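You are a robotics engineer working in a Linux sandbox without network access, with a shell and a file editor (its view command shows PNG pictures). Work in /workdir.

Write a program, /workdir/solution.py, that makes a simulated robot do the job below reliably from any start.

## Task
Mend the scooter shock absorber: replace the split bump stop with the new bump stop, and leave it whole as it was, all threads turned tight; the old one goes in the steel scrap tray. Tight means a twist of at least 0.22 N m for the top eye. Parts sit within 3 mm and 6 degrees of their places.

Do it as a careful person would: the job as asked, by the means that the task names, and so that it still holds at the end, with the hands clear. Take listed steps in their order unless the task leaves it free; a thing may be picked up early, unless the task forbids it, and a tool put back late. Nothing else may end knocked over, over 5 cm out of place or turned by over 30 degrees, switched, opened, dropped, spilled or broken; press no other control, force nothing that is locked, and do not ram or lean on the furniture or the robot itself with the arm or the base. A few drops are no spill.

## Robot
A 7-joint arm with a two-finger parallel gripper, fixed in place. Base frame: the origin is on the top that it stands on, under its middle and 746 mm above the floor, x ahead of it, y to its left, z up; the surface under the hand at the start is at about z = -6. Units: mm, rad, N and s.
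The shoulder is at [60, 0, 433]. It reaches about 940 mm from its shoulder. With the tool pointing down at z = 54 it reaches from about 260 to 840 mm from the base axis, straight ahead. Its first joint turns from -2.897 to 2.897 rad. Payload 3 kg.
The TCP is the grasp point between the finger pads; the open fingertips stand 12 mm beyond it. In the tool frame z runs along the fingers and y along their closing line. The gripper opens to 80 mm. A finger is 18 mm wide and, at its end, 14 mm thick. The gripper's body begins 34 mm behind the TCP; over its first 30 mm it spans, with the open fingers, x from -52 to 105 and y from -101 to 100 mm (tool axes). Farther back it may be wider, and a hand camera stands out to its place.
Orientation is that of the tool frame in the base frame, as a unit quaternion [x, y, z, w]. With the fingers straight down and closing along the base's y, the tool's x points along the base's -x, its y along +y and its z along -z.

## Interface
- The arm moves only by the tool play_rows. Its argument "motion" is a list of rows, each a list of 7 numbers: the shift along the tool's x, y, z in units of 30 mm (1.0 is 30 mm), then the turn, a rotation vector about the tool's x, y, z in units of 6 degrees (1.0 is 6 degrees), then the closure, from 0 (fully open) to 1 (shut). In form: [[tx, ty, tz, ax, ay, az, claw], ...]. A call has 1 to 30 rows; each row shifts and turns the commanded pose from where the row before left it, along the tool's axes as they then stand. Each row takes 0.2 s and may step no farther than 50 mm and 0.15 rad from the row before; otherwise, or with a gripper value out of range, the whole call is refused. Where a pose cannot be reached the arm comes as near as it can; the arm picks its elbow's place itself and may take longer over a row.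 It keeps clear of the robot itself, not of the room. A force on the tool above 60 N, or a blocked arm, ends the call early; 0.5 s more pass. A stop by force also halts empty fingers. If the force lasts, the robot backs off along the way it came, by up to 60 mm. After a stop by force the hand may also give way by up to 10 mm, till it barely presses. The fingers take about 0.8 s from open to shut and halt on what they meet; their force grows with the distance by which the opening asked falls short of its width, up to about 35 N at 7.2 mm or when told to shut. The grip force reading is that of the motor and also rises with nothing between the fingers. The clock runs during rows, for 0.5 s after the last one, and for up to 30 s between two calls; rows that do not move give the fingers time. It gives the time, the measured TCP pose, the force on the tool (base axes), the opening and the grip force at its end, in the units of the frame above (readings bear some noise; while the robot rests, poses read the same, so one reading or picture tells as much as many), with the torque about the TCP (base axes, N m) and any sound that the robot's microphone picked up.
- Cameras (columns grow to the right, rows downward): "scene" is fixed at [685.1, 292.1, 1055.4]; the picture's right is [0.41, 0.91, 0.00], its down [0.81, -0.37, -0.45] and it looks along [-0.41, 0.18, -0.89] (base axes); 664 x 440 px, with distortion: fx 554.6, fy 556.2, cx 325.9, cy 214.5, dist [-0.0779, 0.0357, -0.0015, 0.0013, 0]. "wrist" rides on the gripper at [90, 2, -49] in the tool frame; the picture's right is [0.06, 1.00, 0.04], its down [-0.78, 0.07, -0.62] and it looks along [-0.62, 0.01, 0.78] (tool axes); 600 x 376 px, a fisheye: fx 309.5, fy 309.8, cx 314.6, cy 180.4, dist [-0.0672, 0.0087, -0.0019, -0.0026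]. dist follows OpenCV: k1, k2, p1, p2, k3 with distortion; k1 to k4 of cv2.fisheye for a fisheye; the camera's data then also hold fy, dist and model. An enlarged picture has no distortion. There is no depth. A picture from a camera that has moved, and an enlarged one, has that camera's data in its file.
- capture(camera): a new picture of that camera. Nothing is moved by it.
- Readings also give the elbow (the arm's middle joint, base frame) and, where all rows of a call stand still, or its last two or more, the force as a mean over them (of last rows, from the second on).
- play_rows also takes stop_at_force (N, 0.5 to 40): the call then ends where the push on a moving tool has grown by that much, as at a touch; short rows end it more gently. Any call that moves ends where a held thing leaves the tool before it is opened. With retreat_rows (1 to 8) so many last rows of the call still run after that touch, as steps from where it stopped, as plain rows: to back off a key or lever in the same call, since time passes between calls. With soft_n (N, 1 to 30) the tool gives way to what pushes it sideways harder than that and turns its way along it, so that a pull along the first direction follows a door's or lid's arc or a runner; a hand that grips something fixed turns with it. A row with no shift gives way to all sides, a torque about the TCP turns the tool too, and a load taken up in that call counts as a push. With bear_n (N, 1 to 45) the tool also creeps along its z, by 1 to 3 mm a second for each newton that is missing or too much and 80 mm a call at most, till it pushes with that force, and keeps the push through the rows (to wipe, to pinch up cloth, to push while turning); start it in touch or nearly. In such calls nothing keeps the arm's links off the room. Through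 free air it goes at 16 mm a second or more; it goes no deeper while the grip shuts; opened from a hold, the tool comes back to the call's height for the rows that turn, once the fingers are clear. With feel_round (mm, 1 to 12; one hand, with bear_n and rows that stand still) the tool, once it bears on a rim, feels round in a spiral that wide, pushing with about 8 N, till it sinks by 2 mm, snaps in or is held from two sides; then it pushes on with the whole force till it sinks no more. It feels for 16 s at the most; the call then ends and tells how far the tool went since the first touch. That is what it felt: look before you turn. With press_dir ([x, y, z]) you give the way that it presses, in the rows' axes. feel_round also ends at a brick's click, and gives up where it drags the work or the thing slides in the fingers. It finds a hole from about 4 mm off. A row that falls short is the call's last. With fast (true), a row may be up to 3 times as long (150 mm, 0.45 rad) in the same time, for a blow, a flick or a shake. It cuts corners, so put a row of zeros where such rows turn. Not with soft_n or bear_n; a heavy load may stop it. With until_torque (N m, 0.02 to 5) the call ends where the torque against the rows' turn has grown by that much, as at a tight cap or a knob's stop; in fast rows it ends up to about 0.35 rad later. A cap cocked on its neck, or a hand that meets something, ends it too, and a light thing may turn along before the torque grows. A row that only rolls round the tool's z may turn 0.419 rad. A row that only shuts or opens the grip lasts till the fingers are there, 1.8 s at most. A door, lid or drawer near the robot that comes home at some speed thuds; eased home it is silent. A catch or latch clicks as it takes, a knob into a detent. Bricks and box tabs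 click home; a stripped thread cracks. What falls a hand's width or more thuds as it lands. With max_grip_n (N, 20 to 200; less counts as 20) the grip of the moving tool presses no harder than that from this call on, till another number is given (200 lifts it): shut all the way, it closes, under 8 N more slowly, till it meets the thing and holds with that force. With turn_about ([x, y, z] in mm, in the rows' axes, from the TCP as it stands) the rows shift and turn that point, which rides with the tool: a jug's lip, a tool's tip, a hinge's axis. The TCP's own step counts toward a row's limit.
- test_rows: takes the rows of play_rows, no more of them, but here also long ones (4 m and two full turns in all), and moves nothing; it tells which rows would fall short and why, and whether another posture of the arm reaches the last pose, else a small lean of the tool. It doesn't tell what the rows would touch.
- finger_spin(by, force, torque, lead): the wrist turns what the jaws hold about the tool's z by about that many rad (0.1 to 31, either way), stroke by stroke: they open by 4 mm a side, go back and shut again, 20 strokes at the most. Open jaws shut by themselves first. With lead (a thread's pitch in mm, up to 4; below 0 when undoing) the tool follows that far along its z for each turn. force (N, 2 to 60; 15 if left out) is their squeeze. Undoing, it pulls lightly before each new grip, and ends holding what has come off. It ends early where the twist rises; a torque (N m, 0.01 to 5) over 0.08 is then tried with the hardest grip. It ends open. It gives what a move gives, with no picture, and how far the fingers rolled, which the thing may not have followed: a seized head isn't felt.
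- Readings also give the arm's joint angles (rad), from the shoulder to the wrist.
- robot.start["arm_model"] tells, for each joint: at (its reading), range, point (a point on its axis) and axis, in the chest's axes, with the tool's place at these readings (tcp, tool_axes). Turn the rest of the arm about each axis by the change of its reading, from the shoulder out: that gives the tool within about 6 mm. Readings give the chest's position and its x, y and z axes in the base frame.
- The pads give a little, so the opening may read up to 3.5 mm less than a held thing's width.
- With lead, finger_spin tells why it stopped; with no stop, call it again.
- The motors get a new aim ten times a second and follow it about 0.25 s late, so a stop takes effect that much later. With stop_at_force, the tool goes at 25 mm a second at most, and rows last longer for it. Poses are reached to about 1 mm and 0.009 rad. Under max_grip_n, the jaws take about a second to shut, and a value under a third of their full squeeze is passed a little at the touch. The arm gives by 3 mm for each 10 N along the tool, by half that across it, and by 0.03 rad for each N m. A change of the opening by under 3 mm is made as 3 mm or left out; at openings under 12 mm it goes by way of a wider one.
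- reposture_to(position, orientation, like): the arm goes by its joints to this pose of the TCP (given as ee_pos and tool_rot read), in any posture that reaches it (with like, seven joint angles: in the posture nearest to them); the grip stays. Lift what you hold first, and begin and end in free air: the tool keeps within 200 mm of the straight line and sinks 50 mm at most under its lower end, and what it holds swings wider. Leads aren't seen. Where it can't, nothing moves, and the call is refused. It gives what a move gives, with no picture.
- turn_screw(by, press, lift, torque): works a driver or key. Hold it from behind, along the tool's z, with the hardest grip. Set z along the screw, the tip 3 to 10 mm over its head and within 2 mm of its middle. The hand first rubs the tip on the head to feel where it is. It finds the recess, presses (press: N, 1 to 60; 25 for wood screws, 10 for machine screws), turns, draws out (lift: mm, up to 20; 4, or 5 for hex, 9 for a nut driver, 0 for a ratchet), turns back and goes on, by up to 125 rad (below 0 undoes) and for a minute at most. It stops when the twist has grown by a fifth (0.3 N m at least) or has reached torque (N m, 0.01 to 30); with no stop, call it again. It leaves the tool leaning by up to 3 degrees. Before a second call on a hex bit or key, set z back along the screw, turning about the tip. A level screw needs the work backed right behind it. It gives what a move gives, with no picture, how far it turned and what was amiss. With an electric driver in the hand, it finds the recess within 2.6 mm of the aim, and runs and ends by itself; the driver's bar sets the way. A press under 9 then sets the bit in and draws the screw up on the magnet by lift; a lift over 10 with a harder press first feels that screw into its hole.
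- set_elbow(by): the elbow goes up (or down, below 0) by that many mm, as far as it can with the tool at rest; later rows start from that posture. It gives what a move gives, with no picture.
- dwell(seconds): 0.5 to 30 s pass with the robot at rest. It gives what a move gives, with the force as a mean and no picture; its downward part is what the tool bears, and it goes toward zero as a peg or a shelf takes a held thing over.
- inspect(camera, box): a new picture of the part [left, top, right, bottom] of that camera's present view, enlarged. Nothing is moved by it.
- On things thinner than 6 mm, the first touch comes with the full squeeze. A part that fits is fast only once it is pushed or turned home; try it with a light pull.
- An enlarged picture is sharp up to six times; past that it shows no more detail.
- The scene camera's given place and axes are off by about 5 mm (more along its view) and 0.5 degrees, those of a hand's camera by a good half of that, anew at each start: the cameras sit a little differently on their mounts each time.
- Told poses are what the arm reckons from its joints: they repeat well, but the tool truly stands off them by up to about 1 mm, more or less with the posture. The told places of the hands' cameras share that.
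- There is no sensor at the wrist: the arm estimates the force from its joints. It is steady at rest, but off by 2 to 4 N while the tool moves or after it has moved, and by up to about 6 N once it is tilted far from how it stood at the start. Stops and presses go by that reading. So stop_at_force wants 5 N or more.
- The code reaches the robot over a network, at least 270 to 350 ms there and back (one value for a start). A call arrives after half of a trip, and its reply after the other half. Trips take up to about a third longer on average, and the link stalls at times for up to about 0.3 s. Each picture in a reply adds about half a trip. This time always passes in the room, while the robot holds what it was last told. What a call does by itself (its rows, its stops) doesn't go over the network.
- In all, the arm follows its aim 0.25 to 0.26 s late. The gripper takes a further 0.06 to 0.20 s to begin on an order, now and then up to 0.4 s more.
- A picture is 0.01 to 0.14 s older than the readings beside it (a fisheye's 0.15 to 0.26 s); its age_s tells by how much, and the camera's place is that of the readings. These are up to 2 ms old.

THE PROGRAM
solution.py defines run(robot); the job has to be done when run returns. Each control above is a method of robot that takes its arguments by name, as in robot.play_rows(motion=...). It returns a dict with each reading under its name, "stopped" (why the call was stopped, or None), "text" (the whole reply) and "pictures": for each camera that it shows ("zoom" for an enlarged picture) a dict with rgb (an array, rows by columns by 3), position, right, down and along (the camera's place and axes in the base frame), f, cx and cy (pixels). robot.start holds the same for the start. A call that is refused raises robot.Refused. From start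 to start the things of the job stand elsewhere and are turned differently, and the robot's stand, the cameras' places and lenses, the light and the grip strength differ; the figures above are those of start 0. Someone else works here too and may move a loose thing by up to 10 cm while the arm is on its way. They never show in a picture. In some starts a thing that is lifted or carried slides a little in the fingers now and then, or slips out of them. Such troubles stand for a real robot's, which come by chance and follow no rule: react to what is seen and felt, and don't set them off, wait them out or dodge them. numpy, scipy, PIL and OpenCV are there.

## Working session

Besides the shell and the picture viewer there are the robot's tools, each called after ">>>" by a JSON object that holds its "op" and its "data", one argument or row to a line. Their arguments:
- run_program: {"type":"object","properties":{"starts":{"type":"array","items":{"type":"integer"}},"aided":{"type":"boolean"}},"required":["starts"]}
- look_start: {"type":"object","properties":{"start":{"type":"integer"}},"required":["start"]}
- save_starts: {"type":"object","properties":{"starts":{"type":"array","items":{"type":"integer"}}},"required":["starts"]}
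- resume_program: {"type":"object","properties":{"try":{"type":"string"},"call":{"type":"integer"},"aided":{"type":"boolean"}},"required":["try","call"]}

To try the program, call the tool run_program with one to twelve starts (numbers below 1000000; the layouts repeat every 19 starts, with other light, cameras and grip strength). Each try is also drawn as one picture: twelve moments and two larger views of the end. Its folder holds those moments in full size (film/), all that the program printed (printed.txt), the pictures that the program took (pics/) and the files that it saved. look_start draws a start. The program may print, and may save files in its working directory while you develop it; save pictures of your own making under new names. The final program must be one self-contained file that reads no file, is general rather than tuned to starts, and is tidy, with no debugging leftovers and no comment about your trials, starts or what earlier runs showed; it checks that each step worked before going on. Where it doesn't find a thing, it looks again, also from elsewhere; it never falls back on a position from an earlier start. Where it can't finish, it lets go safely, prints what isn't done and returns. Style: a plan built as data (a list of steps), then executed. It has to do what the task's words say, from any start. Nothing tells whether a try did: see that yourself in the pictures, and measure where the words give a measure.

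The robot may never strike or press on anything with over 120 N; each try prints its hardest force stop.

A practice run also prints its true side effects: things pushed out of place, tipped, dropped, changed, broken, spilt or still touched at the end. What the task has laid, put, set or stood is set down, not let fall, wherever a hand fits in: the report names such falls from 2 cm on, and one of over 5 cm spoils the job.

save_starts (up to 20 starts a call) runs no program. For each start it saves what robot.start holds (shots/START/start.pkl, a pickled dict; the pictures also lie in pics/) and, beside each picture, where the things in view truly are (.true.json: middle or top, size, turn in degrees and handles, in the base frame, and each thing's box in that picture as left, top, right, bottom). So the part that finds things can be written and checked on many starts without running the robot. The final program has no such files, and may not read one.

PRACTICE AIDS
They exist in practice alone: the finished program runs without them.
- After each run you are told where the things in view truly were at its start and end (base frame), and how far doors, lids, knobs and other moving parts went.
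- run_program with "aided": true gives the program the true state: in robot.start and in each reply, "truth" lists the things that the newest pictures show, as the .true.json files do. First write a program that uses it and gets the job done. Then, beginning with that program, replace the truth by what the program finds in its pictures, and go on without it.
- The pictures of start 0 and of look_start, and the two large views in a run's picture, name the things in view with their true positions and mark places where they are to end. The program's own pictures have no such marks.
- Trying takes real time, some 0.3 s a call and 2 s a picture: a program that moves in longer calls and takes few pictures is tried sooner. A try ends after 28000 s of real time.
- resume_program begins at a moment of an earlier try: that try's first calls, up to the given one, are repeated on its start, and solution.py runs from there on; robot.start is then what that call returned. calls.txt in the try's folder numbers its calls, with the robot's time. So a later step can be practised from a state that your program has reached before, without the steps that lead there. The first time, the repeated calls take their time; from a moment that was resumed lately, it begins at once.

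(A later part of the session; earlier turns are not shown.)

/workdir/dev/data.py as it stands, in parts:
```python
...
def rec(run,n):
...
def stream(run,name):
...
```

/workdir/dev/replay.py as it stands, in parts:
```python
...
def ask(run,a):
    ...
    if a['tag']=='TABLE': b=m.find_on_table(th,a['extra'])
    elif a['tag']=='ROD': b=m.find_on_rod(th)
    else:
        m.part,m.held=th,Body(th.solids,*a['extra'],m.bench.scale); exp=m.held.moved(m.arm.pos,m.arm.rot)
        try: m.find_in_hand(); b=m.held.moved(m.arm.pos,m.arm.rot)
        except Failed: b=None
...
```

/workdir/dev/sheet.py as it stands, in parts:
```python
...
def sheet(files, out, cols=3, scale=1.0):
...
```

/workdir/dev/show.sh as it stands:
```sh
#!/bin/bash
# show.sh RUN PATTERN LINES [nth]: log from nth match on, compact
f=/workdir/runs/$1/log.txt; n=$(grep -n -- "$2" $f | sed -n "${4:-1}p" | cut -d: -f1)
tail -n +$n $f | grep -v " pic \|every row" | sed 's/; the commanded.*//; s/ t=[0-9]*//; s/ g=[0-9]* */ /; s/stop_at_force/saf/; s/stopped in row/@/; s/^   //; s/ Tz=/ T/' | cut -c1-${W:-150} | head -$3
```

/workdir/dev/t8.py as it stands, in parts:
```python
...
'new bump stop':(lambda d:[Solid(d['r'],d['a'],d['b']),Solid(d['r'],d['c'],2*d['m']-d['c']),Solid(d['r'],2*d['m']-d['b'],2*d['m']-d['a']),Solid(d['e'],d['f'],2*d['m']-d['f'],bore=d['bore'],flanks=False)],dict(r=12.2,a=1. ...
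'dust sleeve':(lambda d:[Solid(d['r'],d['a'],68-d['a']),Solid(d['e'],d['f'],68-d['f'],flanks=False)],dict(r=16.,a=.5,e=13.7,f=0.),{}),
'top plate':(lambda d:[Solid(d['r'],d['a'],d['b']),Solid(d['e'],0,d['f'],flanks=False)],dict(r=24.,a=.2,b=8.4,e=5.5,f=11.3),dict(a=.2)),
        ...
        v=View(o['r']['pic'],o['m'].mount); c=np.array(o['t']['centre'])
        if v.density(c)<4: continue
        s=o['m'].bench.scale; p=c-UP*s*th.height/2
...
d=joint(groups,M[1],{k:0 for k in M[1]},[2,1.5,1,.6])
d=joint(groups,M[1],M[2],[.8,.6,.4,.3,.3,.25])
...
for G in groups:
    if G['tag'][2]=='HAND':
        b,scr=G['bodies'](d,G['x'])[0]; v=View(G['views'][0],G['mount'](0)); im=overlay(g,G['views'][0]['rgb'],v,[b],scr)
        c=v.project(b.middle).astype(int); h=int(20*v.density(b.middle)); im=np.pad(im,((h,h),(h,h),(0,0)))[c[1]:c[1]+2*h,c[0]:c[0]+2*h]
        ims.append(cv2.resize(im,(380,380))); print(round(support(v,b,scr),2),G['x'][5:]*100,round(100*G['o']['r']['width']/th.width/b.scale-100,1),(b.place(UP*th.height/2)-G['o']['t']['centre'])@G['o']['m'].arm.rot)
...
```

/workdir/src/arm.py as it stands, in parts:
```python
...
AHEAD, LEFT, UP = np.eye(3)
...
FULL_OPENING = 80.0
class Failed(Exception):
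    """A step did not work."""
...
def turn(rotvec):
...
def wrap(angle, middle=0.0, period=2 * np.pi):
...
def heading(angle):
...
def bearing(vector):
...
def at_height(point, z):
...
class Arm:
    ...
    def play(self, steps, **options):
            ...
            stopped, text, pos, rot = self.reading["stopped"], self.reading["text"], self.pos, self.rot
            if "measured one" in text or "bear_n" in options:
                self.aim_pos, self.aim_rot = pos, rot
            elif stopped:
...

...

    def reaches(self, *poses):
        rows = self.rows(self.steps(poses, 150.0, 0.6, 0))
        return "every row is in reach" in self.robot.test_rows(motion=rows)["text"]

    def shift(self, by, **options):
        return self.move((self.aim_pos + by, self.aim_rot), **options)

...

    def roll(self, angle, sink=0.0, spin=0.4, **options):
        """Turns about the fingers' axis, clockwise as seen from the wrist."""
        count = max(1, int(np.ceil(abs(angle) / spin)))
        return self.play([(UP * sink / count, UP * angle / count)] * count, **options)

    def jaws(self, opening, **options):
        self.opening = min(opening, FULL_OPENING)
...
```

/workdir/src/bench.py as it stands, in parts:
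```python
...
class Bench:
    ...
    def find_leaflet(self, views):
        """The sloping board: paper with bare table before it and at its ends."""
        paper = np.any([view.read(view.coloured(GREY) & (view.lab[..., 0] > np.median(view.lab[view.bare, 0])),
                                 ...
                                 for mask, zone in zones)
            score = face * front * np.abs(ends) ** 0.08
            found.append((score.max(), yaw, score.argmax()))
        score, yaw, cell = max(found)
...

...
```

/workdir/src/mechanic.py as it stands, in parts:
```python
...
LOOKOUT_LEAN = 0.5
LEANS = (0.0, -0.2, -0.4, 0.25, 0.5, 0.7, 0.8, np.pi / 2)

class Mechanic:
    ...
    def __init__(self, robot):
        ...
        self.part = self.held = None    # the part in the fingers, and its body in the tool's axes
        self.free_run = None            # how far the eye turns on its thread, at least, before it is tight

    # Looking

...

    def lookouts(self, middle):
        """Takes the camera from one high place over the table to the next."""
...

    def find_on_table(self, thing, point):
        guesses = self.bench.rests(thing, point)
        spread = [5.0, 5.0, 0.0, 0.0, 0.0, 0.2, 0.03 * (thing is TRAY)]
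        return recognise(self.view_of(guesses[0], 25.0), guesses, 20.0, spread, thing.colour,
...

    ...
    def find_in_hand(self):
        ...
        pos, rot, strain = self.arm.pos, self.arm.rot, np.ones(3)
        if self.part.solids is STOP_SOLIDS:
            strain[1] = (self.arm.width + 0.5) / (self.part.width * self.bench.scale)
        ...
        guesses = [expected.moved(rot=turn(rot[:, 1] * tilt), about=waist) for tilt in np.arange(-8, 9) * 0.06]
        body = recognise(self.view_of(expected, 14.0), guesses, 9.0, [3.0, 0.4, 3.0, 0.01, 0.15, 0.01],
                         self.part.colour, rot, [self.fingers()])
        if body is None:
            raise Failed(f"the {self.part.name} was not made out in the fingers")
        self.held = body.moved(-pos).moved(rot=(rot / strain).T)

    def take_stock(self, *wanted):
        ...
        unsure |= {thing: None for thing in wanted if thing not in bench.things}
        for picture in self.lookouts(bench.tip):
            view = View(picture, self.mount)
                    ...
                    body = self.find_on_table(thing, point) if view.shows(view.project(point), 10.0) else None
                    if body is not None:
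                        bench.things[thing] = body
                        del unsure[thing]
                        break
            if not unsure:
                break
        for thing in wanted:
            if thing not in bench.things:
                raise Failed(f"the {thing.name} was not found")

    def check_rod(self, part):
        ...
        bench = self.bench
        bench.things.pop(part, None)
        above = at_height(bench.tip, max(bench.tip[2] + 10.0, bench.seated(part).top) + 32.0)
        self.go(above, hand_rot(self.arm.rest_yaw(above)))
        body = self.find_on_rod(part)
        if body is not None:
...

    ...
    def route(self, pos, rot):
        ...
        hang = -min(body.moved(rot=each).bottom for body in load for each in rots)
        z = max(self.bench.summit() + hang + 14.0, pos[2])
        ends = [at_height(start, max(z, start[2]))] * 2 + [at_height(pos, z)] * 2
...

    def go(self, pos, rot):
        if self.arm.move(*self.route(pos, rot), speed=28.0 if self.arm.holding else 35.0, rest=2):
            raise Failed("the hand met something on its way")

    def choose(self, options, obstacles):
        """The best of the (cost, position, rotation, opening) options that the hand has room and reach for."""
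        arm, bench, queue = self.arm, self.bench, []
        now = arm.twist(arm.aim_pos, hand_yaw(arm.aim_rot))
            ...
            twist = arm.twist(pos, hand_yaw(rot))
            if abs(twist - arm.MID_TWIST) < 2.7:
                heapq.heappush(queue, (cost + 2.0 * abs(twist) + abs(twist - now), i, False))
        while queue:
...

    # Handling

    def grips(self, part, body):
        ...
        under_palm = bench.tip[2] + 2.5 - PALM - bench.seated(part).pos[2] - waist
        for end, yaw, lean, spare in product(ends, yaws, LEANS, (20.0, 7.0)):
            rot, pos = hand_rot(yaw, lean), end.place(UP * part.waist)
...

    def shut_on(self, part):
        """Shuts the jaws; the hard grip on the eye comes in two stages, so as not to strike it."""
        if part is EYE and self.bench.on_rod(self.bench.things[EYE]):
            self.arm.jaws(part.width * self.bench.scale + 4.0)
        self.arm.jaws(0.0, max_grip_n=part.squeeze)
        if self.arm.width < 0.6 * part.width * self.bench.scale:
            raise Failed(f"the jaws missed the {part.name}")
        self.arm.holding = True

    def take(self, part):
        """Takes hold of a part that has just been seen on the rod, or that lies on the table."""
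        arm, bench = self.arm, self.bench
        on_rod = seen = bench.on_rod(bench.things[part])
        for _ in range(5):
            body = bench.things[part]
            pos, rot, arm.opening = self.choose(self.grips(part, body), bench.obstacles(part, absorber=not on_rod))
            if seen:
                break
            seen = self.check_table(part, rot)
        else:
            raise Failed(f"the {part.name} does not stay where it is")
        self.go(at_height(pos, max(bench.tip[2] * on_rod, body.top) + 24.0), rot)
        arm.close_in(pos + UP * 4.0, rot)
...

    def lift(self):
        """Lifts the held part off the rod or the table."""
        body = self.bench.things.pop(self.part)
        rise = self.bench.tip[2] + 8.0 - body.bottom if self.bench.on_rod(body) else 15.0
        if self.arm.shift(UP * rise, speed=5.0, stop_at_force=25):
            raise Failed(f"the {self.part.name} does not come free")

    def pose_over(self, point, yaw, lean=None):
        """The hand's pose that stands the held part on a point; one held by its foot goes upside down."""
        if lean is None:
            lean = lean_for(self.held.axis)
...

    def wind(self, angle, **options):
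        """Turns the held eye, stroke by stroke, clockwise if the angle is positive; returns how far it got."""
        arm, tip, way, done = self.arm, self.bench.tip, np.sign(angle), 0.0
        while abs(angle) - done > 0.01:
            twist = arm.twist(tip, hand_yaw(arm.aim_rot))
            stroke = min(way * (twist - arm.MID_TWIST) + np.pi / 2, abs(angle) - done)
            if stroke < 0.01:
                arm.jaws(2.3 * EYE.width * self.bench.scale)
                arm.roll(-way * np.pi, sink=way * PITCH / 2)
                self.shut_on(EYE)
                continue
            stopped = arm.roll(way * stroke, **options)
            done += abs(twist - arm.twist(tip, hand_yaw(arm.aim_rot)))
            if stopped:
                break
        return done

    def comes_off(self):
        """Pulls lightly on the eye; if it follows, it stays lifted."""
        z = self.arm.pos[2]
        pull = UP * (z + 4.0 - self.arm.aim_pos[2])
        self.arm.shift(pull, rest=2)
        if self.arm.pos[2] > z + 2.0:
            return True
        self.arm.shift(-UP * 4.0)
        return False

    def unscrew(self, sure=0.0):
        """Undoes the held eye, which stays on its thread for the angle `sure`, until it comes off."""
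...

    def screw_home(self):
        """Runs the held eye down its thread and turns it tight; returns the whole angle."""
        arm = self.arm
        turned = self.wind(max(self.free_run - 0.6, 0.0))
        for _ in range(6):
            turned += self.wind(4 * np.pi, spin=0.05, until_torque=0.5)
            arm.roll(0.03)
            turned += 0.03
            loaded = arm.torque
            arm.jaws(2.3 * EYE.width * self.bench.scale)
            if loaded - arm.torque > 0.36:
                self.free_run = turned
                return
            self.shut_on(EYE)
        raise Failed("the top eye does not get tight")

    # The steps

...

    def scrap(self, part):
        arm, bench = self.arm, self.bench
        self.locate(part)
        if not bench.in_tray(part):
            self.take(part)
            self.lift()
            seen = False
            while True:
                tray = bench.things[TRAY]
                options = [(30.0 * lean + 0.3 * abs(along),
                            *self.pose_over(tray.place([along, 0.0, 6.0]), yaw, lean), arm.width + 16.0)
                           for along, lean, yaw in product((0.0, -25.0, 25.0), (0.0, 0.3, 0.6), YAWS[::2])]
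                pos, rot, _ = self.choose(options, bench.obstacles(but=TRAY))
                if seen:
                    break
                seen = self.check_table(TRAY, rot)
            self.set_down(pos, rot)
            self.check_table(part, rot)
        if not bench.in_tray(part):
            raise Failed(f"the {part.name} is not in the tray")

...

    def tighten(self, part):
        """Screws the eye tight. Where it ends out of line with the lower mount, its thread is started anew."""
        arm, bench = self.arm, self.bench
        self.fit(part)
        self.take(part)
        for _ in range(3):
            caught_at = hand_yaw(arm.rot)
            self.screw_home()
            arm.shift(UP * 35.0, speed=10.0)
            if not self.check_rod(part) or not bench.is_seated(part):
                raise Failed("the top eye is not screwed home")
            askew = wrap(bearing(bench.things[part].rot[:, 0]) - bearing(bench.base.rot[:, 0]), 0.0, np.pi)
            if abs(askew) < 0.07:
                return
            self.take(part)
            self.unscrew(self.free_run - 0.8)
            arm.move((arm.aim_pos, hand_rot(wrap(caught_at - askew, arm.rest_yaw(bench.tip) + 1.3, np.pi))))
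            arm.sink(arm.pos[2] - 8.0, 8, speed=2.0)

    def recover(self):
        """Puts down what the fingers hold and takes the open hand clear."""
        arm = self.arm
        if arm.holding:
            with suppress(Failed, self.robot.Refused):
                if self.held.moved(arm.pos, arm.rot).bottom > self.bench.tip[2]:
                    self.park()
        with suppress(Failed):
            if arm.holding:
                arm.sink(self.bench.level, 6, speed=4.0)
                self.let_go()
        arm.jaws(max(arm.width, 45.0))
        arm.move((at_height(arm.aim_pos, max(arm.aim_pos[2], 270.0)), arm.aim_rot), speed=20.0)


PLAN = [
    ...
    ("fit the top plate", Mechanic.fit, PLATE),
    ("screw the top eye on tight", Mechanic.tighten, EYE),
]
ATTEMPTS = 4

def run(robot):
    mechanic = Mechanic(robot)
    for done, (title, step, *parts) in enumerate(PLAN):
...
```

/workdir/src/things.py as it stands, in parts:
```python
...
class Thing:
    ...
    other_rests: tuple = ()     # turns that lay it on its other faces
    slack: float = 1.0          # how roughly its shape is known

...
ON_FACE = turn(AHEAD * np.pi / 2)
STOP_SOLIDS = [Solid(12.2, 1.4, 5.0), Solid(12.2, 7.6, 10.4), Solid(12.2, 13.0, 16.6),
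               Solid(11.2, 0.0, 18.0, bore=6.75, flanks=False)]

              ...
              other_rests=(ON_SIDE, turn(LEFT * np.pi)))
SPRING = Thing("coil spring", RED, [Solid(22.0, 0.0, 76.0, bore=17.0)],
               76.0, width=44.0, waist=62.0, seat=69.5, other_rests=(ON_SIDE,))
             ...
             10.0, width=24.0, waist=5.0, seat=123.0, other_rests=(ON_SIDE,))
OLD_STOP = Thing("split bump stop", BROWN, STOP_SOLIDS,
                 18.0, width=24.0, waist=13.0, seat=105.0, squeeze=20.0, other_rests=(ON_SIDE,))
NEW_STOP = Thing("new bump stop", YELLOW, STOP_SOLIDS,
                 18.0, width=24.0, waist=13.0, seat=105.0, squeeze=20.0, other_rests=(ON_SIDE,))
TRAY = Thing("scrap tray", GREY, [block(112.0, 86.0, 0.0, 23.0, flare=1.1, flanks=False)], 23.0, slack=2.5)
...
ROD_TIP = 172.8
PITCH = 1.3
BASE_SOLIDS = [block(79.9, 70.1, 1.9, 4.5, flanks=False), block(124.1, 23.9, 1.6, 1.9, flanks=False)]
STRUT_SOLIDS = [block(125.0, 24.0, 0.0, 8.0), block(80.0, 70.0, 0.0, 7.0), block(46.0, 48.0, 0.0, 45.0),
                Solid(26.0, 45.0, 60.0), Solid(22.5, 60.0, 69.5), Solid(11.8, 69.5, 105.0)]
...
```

View /workdir/dev/a.png

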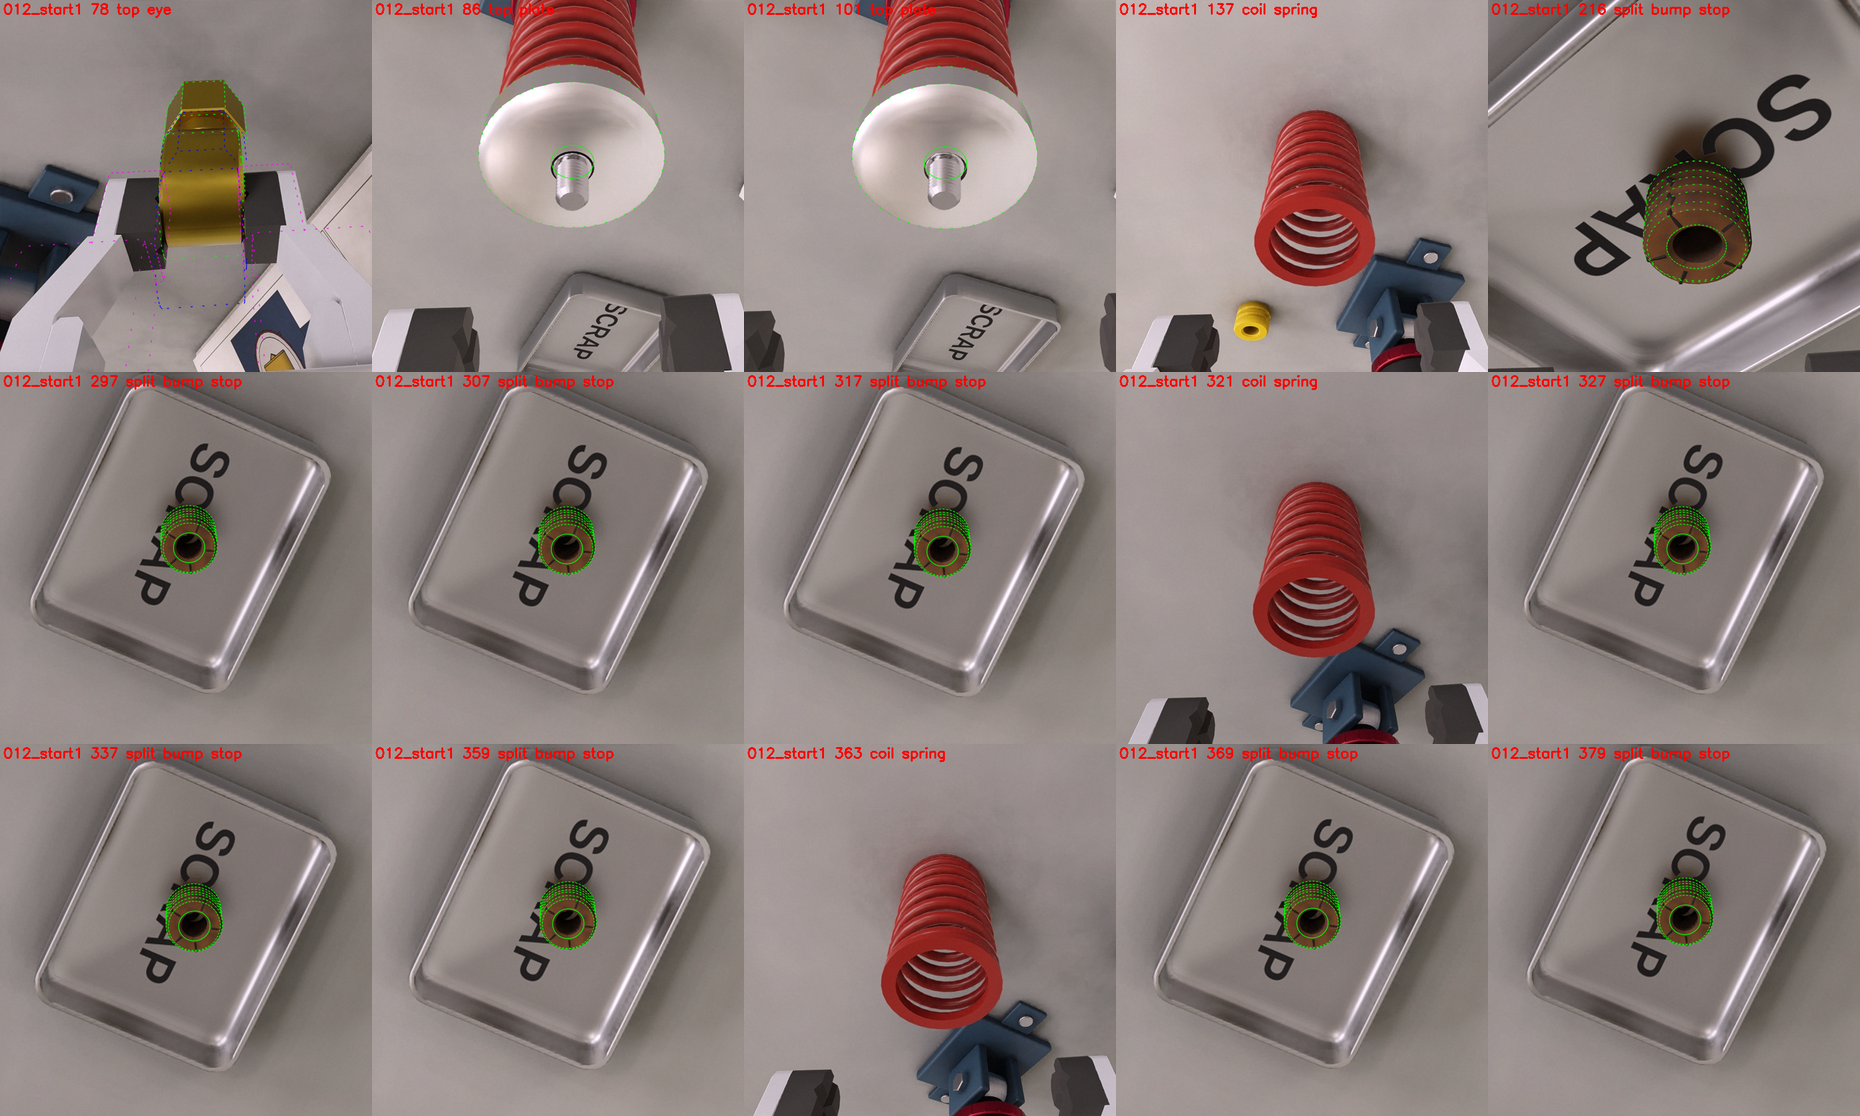

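```bash
cd /workdir/dev && export OMP_NUM_THREADS=1 OPENBLAS_NUM_THREADS=1; python3 - <<'E'
s=open('t8.py').read()
s=s.replace("'dust sleeve':","'coil spring':(lambda d:[Solid(d['q'],d['a'],d['b']),Solid(d['r'],d['g'],d['f'],bore=d['bore'],flanks=False)],dict(q=21.5,a=2,b=74,r=22.,g=0.,f=76.,bore=17),dict(a=0,b=0)),\n'dust sleeve':")
s=s.replace("if G['tag'][2]=='HAND':","if G['tag'][2]==sys.argv[3]:").replace("h=int(20*","h=int(max(20,.55*th.height)*")
s=s.replace("if v.density(c)<4","if v.density(c)<3 or (run=='012_start1' and a['n']>325)")
open('t8.py','w').write(s)
E
rm -f a.png; python3 t8.py "coil spring" a TABLE | cut -c1-200; cat > t7.py <<'E'
from replay import *
for run,n in(('012_start1',137),('012_start1',321)):
    a=[a for a in stream(run,'asks') if a['n']==n][0]; o=ask(run,a); m=o['m']; v=View(o['r']['pic'],m.mount)
    gs=m.bench.rests(SPRING,a['extra']); sc,_=slide(v,gs,20.); print(sc.round(2))
    b,_=snap([v],m.bench.rests(SPRING,np.array(o['t']['centre']))[0],[5,5,0,0,0,.2]); print(support(v,b),tint(v,b,RED),b.pos,o['t'])
E
python3 t7.py
```

```text
38
median res mm 0.038 
median res mm 0.026 q=21.48±0.83 r=21.89±0.03 g=0.27±0.26 f=76.15±0.19 bore=16.84±0.02
0.96 [-0.  0. -0.] 34.1 [0.3 0.4 0.5]
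0.96 [ 0. -0. -0.] 34.1 [-0.4  1.3 -0.5]
0.96 [-0. -0. -0.] 43.9 [-0.   0.4  0.3]
0.95 [-0. -0. -0.] 43.9 [-0.8  1.4 -0.8]
0.96 [-0. -0. -0.] 43.9 [0.2 0.4 0.3]
0.95 [-0. -0. -0.] 43.9 [-0.5  1.  -0.6]
0.96 [-0. -0. -0.] 43.9 [-0.   0.3  0.2]
0.98 [ 0. -0. -0.] 43.9 [-0.8  1.6 -0.8]
0.97 [ 0. -0. -0.] 43.9 [0.3 0.3 0.5]
0.99 [-0. -0. -0.] -2.4 [-0.8  0.7  1.8]
0.98 [0. 0. 0.] 36.2 [-2.3  0.2  0.9]
0.96 [ 0.  0. -0.] 45.9 [-2.1  1.4  0.8]
0.94 [0. 0. 0.] 35.3 [ 0.3 -0.2  0.4]
0.95 [-0.  0.  0.] 45.2 [ 0.5 -0.1  0.5]
0.92 [ 0. -0. -0.] 31.9 [0.8 0.4 0.3]
0.93 [-0. -0. -0.] 43.6 [0.9 0.3 0.6]
0.96 [0. 0. 0.] 35.7 [-0.1 -0.3  0.5]
0.98 [0. 0. 0.] 47.7 [-0.1 -0.3  0.5]
[0.7 0.2 0.1 0.2 0.2 0.2 0.3 0.3 0.3 0.2 0.2 0.2 0.2 0.2 0.2 0.2 0.2 0.3 0.3 0.2 0.2 0.3 0.2 0.2 0.2]
0.5486796498298645 0.9489583333333333 [239.  291.4  -0.9] {'name': 'coil spring', 'centre': [240.0, 292.0, 38.0], 'size': [46.0, 46.0, 79.0], 'yaw': 34.0, 'tilt': 0, 'foot_top_z': [-1.0, 78.0]}
[0.7 0.2 0.2 0.2 0.2 0.2 0.2 0.2 0.2 0.2 0.2 0.2 0.2 0.2 0.2 0.2 0.2 0.2 0.3 0.2 0.3 0.2 0.2 0.2 0.3]
0.5422053933143616 0.95 [239.3 291.1  -0.9] {'name': 'coil spring', 'centre': [240.0, 292.0, 38.0], 'size': [46.0, 46.0, 79.0], 'yaw': 34.0, 'tilt': 0, 'foot_top_z': [-1.0, 78.0]}
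```

View /workdir/dev/a.png

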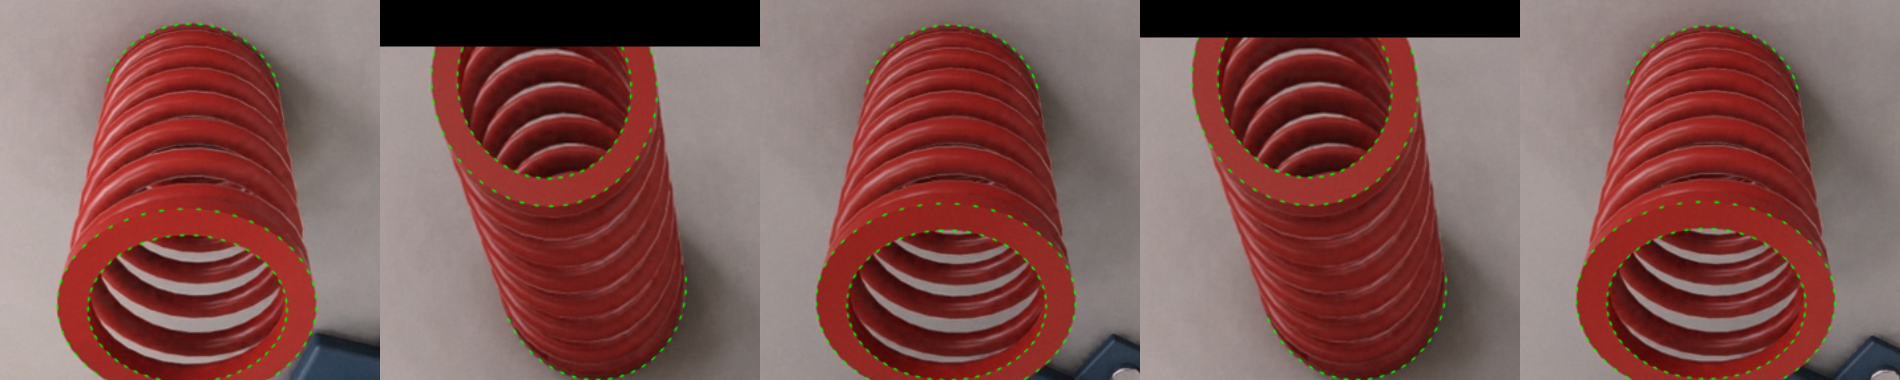

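```bash
cd /workdir && cat > dev/ed.py <<'E'
def sub(f,a,b):
    f=f'/workdir/src/{f}.py' if '/' not in f else f; s=open(f).read(); assert s.count(a)==1,(f,s.count(a),a); open(f,'w').write(s.replace(a,b))
def meth(f,name,new):
    """replace a method or function (from its def to the next thing at the same or lower indent)"""
    import re
    f=f'/workdir/src/{f}.py'; s=open(f).read(); ms=list(re.finditer(rf'^( *)def {name}\(.*\n(?:(?:\1 +.*)?\n)*',s,re.M)); assert len(ms)==1,(name,len(ms))
    m=ms[0]; old=m[0]; tail=old[len(old.rstrip('\n')):]; open(f,'w').write(s[:m.start()]+new.strip('\n')+tail+s[m.end():] if new else s[:m.start()]+s[m.end():])
E
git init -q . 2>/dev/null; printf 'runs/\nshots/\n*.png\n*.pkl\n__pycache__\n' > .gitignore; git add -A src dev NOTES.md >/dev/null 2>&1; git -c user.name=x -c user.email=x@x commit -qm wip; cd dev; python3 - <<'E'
from ed import *
# ---- arm
sub('arm','''            if "measured one" in text or "bear_n" in options:
''','''            if "out of reach" in text:
                stopped = stopped or "out of reach"
            if "measured one" in text or "out of reach" in text or "bear_n" in options:
''')
meth('arm','reaches','''
    def reaches(self, *poses):
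        ways = (self.steps(poses, 35.0 * coarse, 0.14 * coarse, 0) for coarse in np.arange(1.0, 9.0, 0.25))
        rows = self.rows(next(steps for steps in ways if len(steps) <= 30))
        return "every row is in reach" in self.robot.test_rows(motion=rows)["text"]
''')
meth('arm','roll','''
    def roll(self, angle, sink=0.0, spin=0.4, **options):
        """Turns about the fingers' axis, clockwise as seen from the wrist."""
        count = max(1, int(np.ceil(abs(angle) / spin)))
        return self.play([(UP * sink * (i == 0), UP * angle / count) for i in range(count)], **options)
''')
# ---- things
sub('things','''STOP_SOLIDS = [Solid(12.2, 1.4, 5.0), Solid(12.2, 7.6, 10.4), Solid(12.2, 13.0, 16.6),
               Solid(11.2, 0.0, 18.0, bore=6.75, flanks=False)]''','''STOP_CORE = Solid(11.2, 0.0, 18.0, bore=6.75, flanks=False)''')
sub('things','''BROWN, STOP_SOLIDS,
                 18.0, width=24.0, waist=13.0, seat=105.0, squeeze=20.0, other_rests=(ON_SIDE,))''','''BROWN, [STOP_CORE, Solid(12.2, 1.4, 16.6)],
                 18.0, width=24.0, waist=13.0, seat=105.0, squeeze=20.0, other_rests=(ON_SIDE,), soft=True)''')
sub('things','''YELLOW, STOP_SOLIDS,
                 18.0, width=24.0, waist=13.0, seat=105.0, squeeze=20.0, other_rests=(ON_SIDE,))''','''YELLOW,
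                 [STOP_CORE, Solid(12.2, 1.4, 5.0), Solid(12.2, 7.6, 10.4), Solid(12.2, 13.0, 16.6)],
                 18.0, width=24.0, waist=13.0, seat=105.0, squeeze=20.0, other_rests=(ON_SIDE,), soft=True)''')
sub('things','''    slack: float = 1.0 ''','''    soft: bool = False          # squashed by the grip
    slack: float = 1.0 ''')
sub('things',"Solid(22.0, 0.0, 76.0, bore=17.0)","Solid(21.9, 0.1, 76.0, bore=16.85)")
# ---- bench
sub('bench','''"""The sloping board: paper with bare table before it and at its ends."""''','''"""The sloping board that faces the absorber: paper with bare table before it and at its ends."""''')
sub('bench','''            score = face * front * np.abs(ends) ** 0.08
''','''            absorber = (self.base.pos - self.cells) @ turn(UP * yaw)
            faces_it = (np.abs(absorber[..., 0]) < 180.0) & (np.abs(absorber[..., 1] + 170.0) < 110.0)
            score = face * front * np.abs(ends) ** 0.08 * faces_it
''')
# ---- mechanic
M='mechanic'
sub(M,"if self.part.solids is STOP_SOLIDS:","if self.part.soft:")
sub(M,"spread = [5.0, 5.0, 0.0, 0.0, 0.0, 0.2, 0.03 * (thing is TRAY)]","spread = [8.0, 8.0, 1.5 * (thing is not TRAY), 0.0, 0.0, 0.2, 0.03 * (thing is TRAY)]")
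meth(M,'find_on_rod','''
    def find_on_rod(self, part, upside_down):
        bench, seated = self.bench, self.bench.seated(part)
        rots = [turn(UP * yaw) for yaw in YAWS / 2] if part is EYE else [turn(LEFT * np.pi * upside_down)]
        lifts = np.arange(0.0, bench.tip[2] - seated.pos[2], 8.0 if part is EYE else 3.0)
        guesses = [seated.moved(UP * lift, rot, seated.middle) for lift in lifts for rot in rots]
        return recognise(self.view_of(seated.moved(UP * 8.0), 18.0), guesses, 4.0, [0.5, 0.5, 4.0, 0.02, 0.02, 0.2],
                         part.colour, screens=[bench.rod, self.fingers()])
''')
sub(M,'''        bench.things.pop(part, None)
        above''','''        last = bench.things.pop(part, bench.seated(part))
        above''')
sub(M,"body = self.find_on_rod(part)","body = self.find_on_rod(part, last.axis[2] < 0.0 and not part.reversible)")
sub(M,'''guesses, 9.0, [3.0''','''guesses, 12.0, [3.0''')
sub(M,'''        if body is None:
            raise Failed(f"the {self.part.name} was not made out in the fingers")
        self.held =''','''        if body is not None:
            self.held =''')
E
sed -i "s/b=m.find_on_rod(th)/b=m.find_on_rod(th,bool(a['extra']))/; s/try: m.find_in_hand(); b=m.held.moved(m.arm.pos,m.arm.rot)/h0=m.held; m.find_in_hand(); b=None if m.held is h0 else m.held.moved(m.arm.pos,m.arm.rot)/; /except Failed: b=None/d" replay.py
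export OMP_NUM_THREADS=1 OPENBLAS_NUM_THREADS=1; rm -f a.png; python3 t6.py 012 "TABLE|HAND coil|ROD top plate|ROD split"; W=170 ./show.sh 012_start16 "STEP take off the coil" 22
```

```text
BAD 012_start1 209 TABLE scrap tray [10.  -6.8 -0.3] 0.0 ([382.0, 715.0, 10.0], 0)
BAD 012_start1 316 TABLE top plate [-0.9  0.6  1.6] 179.99999914622634 ([372.0, 526.0, 5.0], 0)
BAD 012_start1 336 TABLE top plate [-1.1  0.5  1.5] 179.99999914622634 ([372.0, 526.0, 5.0], 0)
BAD 012_start1 358 TABLE top plate [-0.9  0.5  1.5] 179.99999914622634 ([372.0, 526.0, 5.0], 0)
BAD 012_start1 410 TABLE top plate [-0.6  0.4  1.5] 180.0 ([372.0, 526.0, 5.0], 0)
BAD 012_start1 430 TABLE top plate [-0.9  0.3  1.6] 180.0 ([372.0, 526.0, 5.0], 0)
BAD 012_start1 482 TABLE top plate [-0.7  0.6  1.6] 179.99999914622634 ([372.0, 526.0, 5.0], 0)
BAD 012_start1 492 TABLE top plate [-0.7  0.6  1.5] 180.0 ([372.0, 526.0, 5.0], 0)
BAD 012_start16 129 HAND coil spring None None ([393.0, -101.0, 47.0], 1)
BAD 012_start16 254 TABLE top plate [1.5 2.9 1.4] 180.0 ([529.0, 202.0, 0.0], 0)
BAD 012_start2 205 TABLE split bump stop [-9.1  0.8  6.3] 8.537736462515939e-07 ([322.0, 394.0, 5.0], 0)
BAD 012_start2 498 TABLE split bump stop [-0.8 -1.3  3.8] 0.0 ([322.0, 394.0, 5.0], 0)
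BAD 012_start8 458 TABLE scrap tray [-19.2  -2.    1.5] 0.0 ([493.0, 594.0, 10.0], 0)
BAD 012_start8 459 TABLE split bump stop [-2.  -0.2  4.7] 0.0 ([495.0, 599.0, 10.0], 0)
HAND coil spring 9 mean [-0.3  0.1  0.2  0.3] max [2.8 0.6 0.7 0.6]
ROD split bump stop 6 mean [-0.1  0.3  0.1  0.1] max [1.1 1.1 0.8 0.2]
ROD top plate 13 mean [-0.1  0.2  0.2  0.2] max [1.4 0.8 0.8 0.5]
TABLE coil spring 51 mean [-0.2  0.7  0.5  0. ] max [2.6 1.6 2.6 0. ]
TABLE dust sleeve 12 mean [-0.1  0.6  0.5  0. ] max [1.6 2.7 1.8 0. ]
TABLE new bump stop 17 mean [ 0.1  0.5 -0.1  0. ] max [1.3 2.2 1.4 0. ]
TABLE scrap tray 36 mean [ 0.  -1.3  0.1  0. ] max [7.6 5.4 2.  0. ]
TABLE split bump stop 26 mean [-1.4 -0.2  2.5  0. ] max [2.2 1.3 3.6 0. ]
TABLE steel stop ring 12 mean [-0.1  0.7  0.3  0. ] max [2.  3.  1.9 0. ]
TABLE top eye 35 mean [-0.6  0.7 -0.2  0. ] max [2.3 2.6 1.8 0.2]
TABLE top plate 24 mean [-0.5  0.5  0.6  0. ] max [1.1 2.  1.1 0. ]
# STEP take off the coil spring call 116 free_run 21.01662267971146
117 [18] p=[393.2,87.2,215.7] y=-165.5 tl=0.3 F=[-0.7,-0.2,-0.4] T0.11 w=65.0 
# ROD[0.0,-0.1,-1.5] coil spring err [-0.7,-0.0,-1.0] yaw -175.9 tilt 0.2 (0.99, 0.88) true [394,87,106] yaw -2 tilt 0
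# > take coil spring
# CHOSE [393.4,87.0,137.7] twist 0.0 lean -0.4 open 66 room 93
120 [11] p=[393.5,87.2,197.4] y=-165.2 tl=22.8 F=[-0.9,0.1,-0.5] T0.24 w=65.0 
121 [11] saf=10 p=[393.8,87.3,151.5] y=-165.2 tl=22.8 F=[-0.7,1.6,-1.6] T0.15 w=65.0 
122 [2] saf=10 p=[393.6,87.4,147.2] y=-165.8 tl=22.8 F=[-1.3,1.4,-1.5] T0.26 w=65.0 
123 [3] saf=10 p=[393.1,87.2,141.4] y=-165.3 tl=23.1 F=[-0.9,1.4,-0.8] T0.16 w=65.0 
124 [2] saf=10 p=[393.1,87.2,137.5] y=-165.2 tl=23.1 F=[0.1,0.9,-0.5] T0.07 w=65.0 
125 [1] max_grip_n=30.0 p=[393.1,87.2,137.4] y=-165.3 tl=23.1 F=[0.2,0.8,-0.3] T0.07 w=44.2 
# > lift
126 [25] saf=25 p=[392.4,87.2,254.4] y=-165.3 tl=23.0 F=[-1.0,0.9,-4.5] T-0.02 w=43.7 
# > park
# CHOSE [392.7,-101.0,71.2] twist 0.03 lean -0.41 open 64 room 42
128 [30] p=[391.0,-100.4,96.7] y=164.9 tl=23.5 F=[-0.8,0.4,-1.0] T0.0 w=43.7 
# FAILED in find_in_hand the coil spring was not made out in the fingers
# STEPFAIL take off the coil spring the coil spring was not made out in the fingers
# > recover
130 [27] saf=6 p=[392.2,-100.5,83.2] y=164.9 tl=23.5 F=[-3.7,4.6,10.0] T0.07 w=43.7 @ 6: touch
# > let_go
131 [1] p=[392.2,-100.6,83.1] y=164.9 tl=23.5 F=[-1.0,-0.2,-2.0] T0.07 w=59.6 bash: git: command not found
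```

```bash
cd /workdir/dev && rm -f ../.gitignore && cat > v.py <<'E'
"""v.py RUN n n n [RUN n ...] : show recorded pictures"""
from data import *
ims=[]
for a in sys.argv[1:]:
    if '_' in a: run=a
    else: im=rec(run,int(a))['pic']['rgb'].copy(); cv2.putText(im,f'{run} {a}',(5,20),0,.6,(255,0,0),2); ims.append(im)
if os.path.exists('/workdir/dev/a.png'): os.remove('/workdir/dev/a.png')
sheet(ims,'/workdir/dev/a.png',int(os.environ.get('C',4)),float(os.environ.get('S',.7)))
E
python3 v.py 012_start16 129 012_start2 205 012_start8 458
```

```text
(no output)
```

View /workdir/dev/a.png

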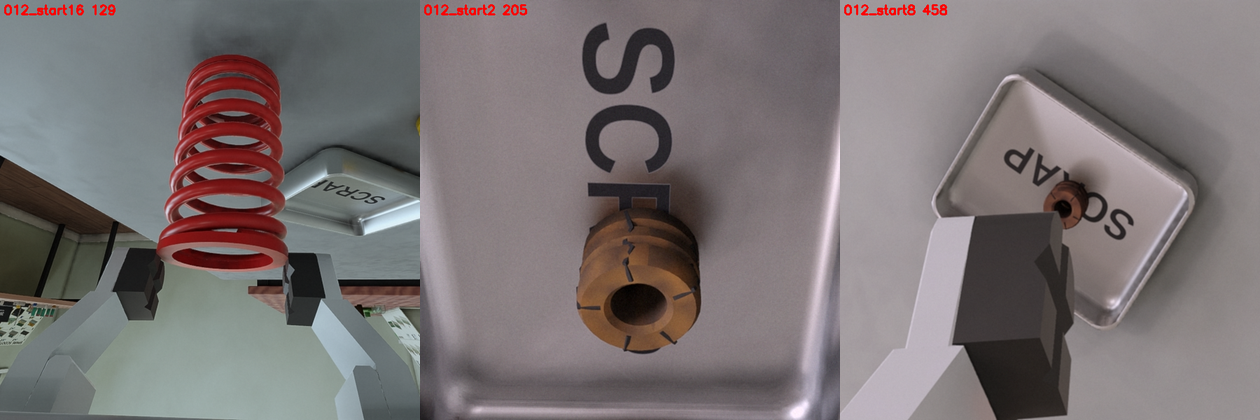

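```bash
cd /workdir/dev && python3 - <<'E'
from ed import *
M='mechanic'
sub(M,'''        self.free_run = None            # how far the eye turns on its thread, at least, before it is tight
''','''        self.free_run = None            # how far the eye turns on its thread, at least, before it is tight
        self.unreached = []             # directions of the fingers in which the arm fell short
''')
sub(M,"LEANS = (","""LOOKOUTS = [(150.0, 0.0, 0.0), (-60.0, -100.0, 0.0), (0.0, 0.0, -1.5)]     # outward, aside, twist
MORE_LOOKOUTS = [(60.0, -260.0, -0.8), (60.0, 260.0, 0.8), (0.0, 0.0, 1.5), (-40.0, 0.0, 3.0)]
LEANS = (""")
meth(M,'lookouts','''
    def lookouts(self, middle, places=LOOKOUTS):
        """Takes the camera from one high place over the table to the next."""
        arm = self.arm
        yaw, distance = arm.rest_yaw(middle), apart(middle, arm.shoulder)
        for outward, aside, twist in places:
            distant = np.clip(distance + outward, 280.0, 580.0)
            pos = at_height(arm.shoulder - turn(UP * yaw) @ [distant, aside, 0.0], LOOKOUT_Z)
            above = at_height(arm.aim_pos, max(LOOKOUT_Z, arm.aim_pos[2]))
            lean = LOOKOUT_LEAN * (twist < 2.0)
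            arm.move((above, hand_rot(hand_yaw(arm.aim_rot), lean)), (pos, hand_rot(yaw + twist, lean)), rest=2)
            if arm.reading["stopped"]:
                raise Failed("the way to a lookout was blocked")
            yield self.capture()
''')
sub(M,"self.view_of(expected, 14.0), guesses, 12.0,","self.view_of(expected, 14.0), guesses, 9.0 + 0.15 * self.part.height,\n                        ")
sub(M,"for picture in self.lookouts(bench.tip):","for count, picture in enumerate(self.lookouts(bench.tip, LOOKOUTS + MORE_LOOKOUTS), 1):")
sub(M,'''            if not unsure:
                break
        for thing in wanted:
            if thing not in bench.things:
                raise Failed(f"the {thing.name} was not found")
''','''            missing = [thing.name for thing in wanted if thing not in bench.things]
            if not missing and (not unsure or count >= len(LOOKOUTS)):
                return
        raise Failed(f"the {missing[0]} was not found")
''')
sub(M,'''        if body is not None:
            bench.things[part] = body
        return body is not None''','''        if body is not None:
            bench.things[part] = body.moved(UP * max(0.0, bench.seated(part).bottom - body.bottom))
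        return body is not None''')
sub(M,"z = max(self.bench.summit() + hang + 14.0, pos[2])","z = max(self.bench.summit() + hang + 25.0, pos[2])")
meth(M,'go','''
    def go(self, pos, rot):
        stopped = self.arm.move(*self.route(pos, rot), speed=28.0 if self.arm.holding else 35.0, rest=2)
        if stopped:
            self.unreached.append(rot[:, 2])
            raise Failed(f"the hand was held up on its way: {stopped}")
''')
sub(M,'''            if abs(twist - arm.MID_TWIST) < 2.7:
''','''            outward = -rot[:, 2] @ heading(arm.rest_yaw(pos))
            cost += 100.0 * max(0.0, outward - apart(pos, arm.shoulder) / 900.0)
            cost += 60.0 * sum(rot[:, 2] @ way > 0.93 for way in self.unreached if way[2] > -0.95)
            if abs(twist - arm.MID_TWIST) < 2.7:
''')
sub(M,'''        for end, yaw, lean, spare in product(ends, yaws, LEANS, (20.0, 7.0)):''','''        leans = LEANS[:1] if part is EYE and bench.on_rod(body) else LEANS
        for end, yaw, lean, spare in product(ends, yaws, leans, (20.0, 7.0)):''')
meth(M,'shut_on','''
    def shut_on(self, part):
        """Shuts the jaws; on the fixed eye they close in stages, so as not to strike it."""
        width = part.width * self.bench.scale
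        if part is EYE and self.bench.on_rod(self.bench.things[EYE]):
            self.arm.jaws(width + 5.0, width + 1.0)
        self.arm.jaws(0.0, max_grip_n=part.squeeze)
        if self.arm.width < 0.6 * width:
            raise Failed(f"the jaws missed the {part.name}")
        self.arm.holding = True
''')
meth('arm','jaws','''
    def jaws(self, *openings, **options):
        """Sets the jaws to one opening after the other."""
        self.holding, rows = False, []
        for opening in openings:
            self.opening = min(opening, FULL_OPENING)
            rows += self.rows([self.STILL])
        self.reading = self.robot.play_rows(motion=rows, **options)
        if self.reading["stopped"]:
            self.aim_pos, self.aim_rot = self.pos, self.rot
''')
meth(M,'wind','''
    def wind(self, angle, **options):
        """Turns the held eye, stroke by stroke, clockwise if the angle is positive; returns how far it got."""
        arm, tip, way, done = self.arm, self.bench.tip, np.sign(angle), 0.0
        while abs(angle) - done > 0.01:
            twist = arm.twist(tip, hand_yaw(arm.aim_rot))
            stroke = min(way * (twist - arm.MID_TWIST) + np.pi / 2, abs(angle) - done)
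            if stroke < 0.01:
                self.regrip(-way * np.pi)
                continue
            stopped = arm.roll(way * stroke, way * stroke * PITCH / (2 * np.pi), **options)
            done += abs(twist - arm.twist(tip, hand_yaw(arm.aim_rot)))
            if stopped:
                break
        return done

    def regrip(self, angle):
        """Lets go of the eye, turns the hand and grips again; returns the torque that the hand had borne."""
        arm, loaded = self.arm, self.arm.torque
        arm.jaws(2.3 * EYE.width * self.bench.scale)
        borne = loaded - arm.torque
        if angle:
            arm.roll(angle)
        self.shut_on(EYE)
        return borne
''')
meth(M,'comes_off','''
    def comes_off(self):
        """Pulls lightly on the eye; if it follows, it stays lifted."""
        z = self.arm.pos[2]
        pull = UP * (z + 4.5 - self.arm.aim_pos[2])
        self.arm.shift(pull, rest=2)
        if self.arm.pos[2] > z + 2.5:
            return True
        self.arm.shift(-pull)
        return False
''')
meth(M,'screw_home','''
    def screw_home(self):
        """Runs the held eye down its thread and turns it until it has stalled twice and bears the torque."""
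        self.arm.shift(-UP)
        turned = self.wind(max(self.free_run - 1.5, 0.0))
        for stalls in range(1, 8):
            further = self.wind(4 * np.pi, spin=0.05, until_torque=0.5)
            turned += further
            if stalls > 1 and further < 0.15:
                self.arm.roll(0.03)
                if self.regrip(0.0) > TIGHT + 0.1:
                    self.free_run = turned
                    return
            else:
                self.regrip(0.0)
        raise Failed("the top eye does not get tight")
''')
sub('things',"PITCH = 1.3\n","PITCH = 1.3\nTIGHT = 0.22\n")
meth(M,'scrap','''
    def scrap(self, part):
        arm, bench = self.arm, self.bench
        self.locate(part)
        self.take(part)
        self.lift()

        def into_tray():
            tray = bench.things[TRAY]
            options = [(30.0 * lean + 0.3 * abs(along),
                        *self.pose_over(tray.place([along, 0.0, 6.0]), yaw, lean), arm.width + 16.0)
                       for along, lean, yaw in product((0.0, -25.0, 25.0), (0.0, 0.3, 0.6), YAWS[::2])]
            return self.choose(options, bench.obstacles(but=TRAY))[:2]

        pos, rot = self.approach(TRAY, into_tray)
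        self.set_down(pos, rot)
        self.check_table(part, rot)
        if not bench.in_tray(part):
            raise Failed(f"the {part.name} is not in the tray")
''')
sub(M,'''    # Handling
''','''    def approach(self, thing, plan):
        """Goes over a thing on the table, planning anew until it is seen to lie where it was; returns the plan."""
        for _ in range(5):
            if self.check_table(thing, plan()[1]):
                return plan()
        raise Failed(f"the {thing.name} does not stay where it is")

    # Handling
''')
sub(M,'''        on_rod = seen = bench.on_rod(bench.things[part])
        for _ in range(5):
            body = bench.things[part]
            pos, rot, arm.opening = self.choose(self.grips(part, body), bench.obstacles(part, absorber=not on_rod))
            if seen:
                break
            seen = self.check_table(part, rot)
        else:
            raise Failed(f"the {part.name} does not stay where it is")
''','''        on_rod = bench.on_rod(bench.things[part])

        def grip():
            options = self.grips(part, bench.things[part])
            *pose, arm.opening = self.choose(options, bench.obstacles(part, absorber=not on_rod))
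            return pose

        pos, rot = grip() if on_rod else self.approach(part, grip)
        body = bench.things[part]
''')
meth(M,'tighten','''
    def tighten(self, part):
        """Screws the eye tight. Where it ends out of line with the lower mount, its thread is started anew."""
        arm, bench = self.arm, self.bench
        for tries_left in (3, 2, 1, 0):
            self.fit(part)
            started_at = bearing(bench.things[part].rot[:, 0])
            self.take(part)
            self.screw_home()
            self.let_go()
            if not self.check_rod(part) or not bench.is_seated(part):
                raise Failed("the top eye is not screwed home")
            askew = wrap(bearing(bench.things[part].rot[:, 0]) - bearing(bench.base.rot[:, 0]), 0.0, np.pi)
            if abs(askew) < 0.07 or not tries_left:
                return
            self.take(part)
            self.unscrew(self.free_run - 0.8)
            arm.move((arm.aim_pos, hand_rot(wrap(started_at - askew, hand_yaw(arm.aim_rot) - 1.0, np.pi))))
            arm.sink(arm.pos[2] - 10.0, 6, speed=2.0)
            self.let_go()

    def withdraw(self):
        self.arm.shift(UP * 100.0)
''')
sub(M,'''    ("screw the top eye on tight", Mechanic.tighten, EYE),
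''','''    ("screw the top eye on tight", Mechanic.tighten, EYE),
    ("take the hand clear", Mechanic.withdraw),
''')
sub(M,"ATTEMPTS = 4","ATTEMPTS = 6")
meth(M,'recover','''
    def recover(self):
        """Puts down what the fingers hold and takes the open hand clear."""
        arm = self.arm
        with suppress(Failed, self.robot.Refused):
            if arm.holding and self.part not in self.bench.things:
                self.lift()
                self.park()
        with suppress(Failed):
            if arm.holding:
                arm.sink(self.bench.level, 6, speed=4.0)
                self.let_go()
        arm.jaws(max(arm.width, 45.0))
        arm.move((at_height(arm.aim_pos, max(arm.aim_pos[2], 270.0)), arm.aim_rot), speed=20.0)
''')
meth(M,'lift','''
    def lift(self):
        """Lifts the held part off the rod or the table."""
        arm, bench = self.arm, self.bench
        body = self.held.moved(arm.pos, arm.rot)
        rise = max(bench.tip[2] + 8.0 - body.bottom, 0.0) if bench.on_rod(body) else 15.0
        bench.things.pop(self.part, None)
        if arm.shift(UP * rise, speed=5.0, stop_at_force=25):
            raise Failed(f"the {self.part.name} does not come free")
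''')
E
grep -n "free_run" ../src/mechanic.py
```

```text
20:        self.free_run = None            # how far the eye turns on its thread, at least, before it is tight
361:                self.free_run = turned if self.free_run is None else self.free_run
369:        turned = self.wind(max(self.free_run - 1.5, 0.0))
376:                    self.free_run = turned
482:            self.unscrew(self.free_run - 0.8)
```

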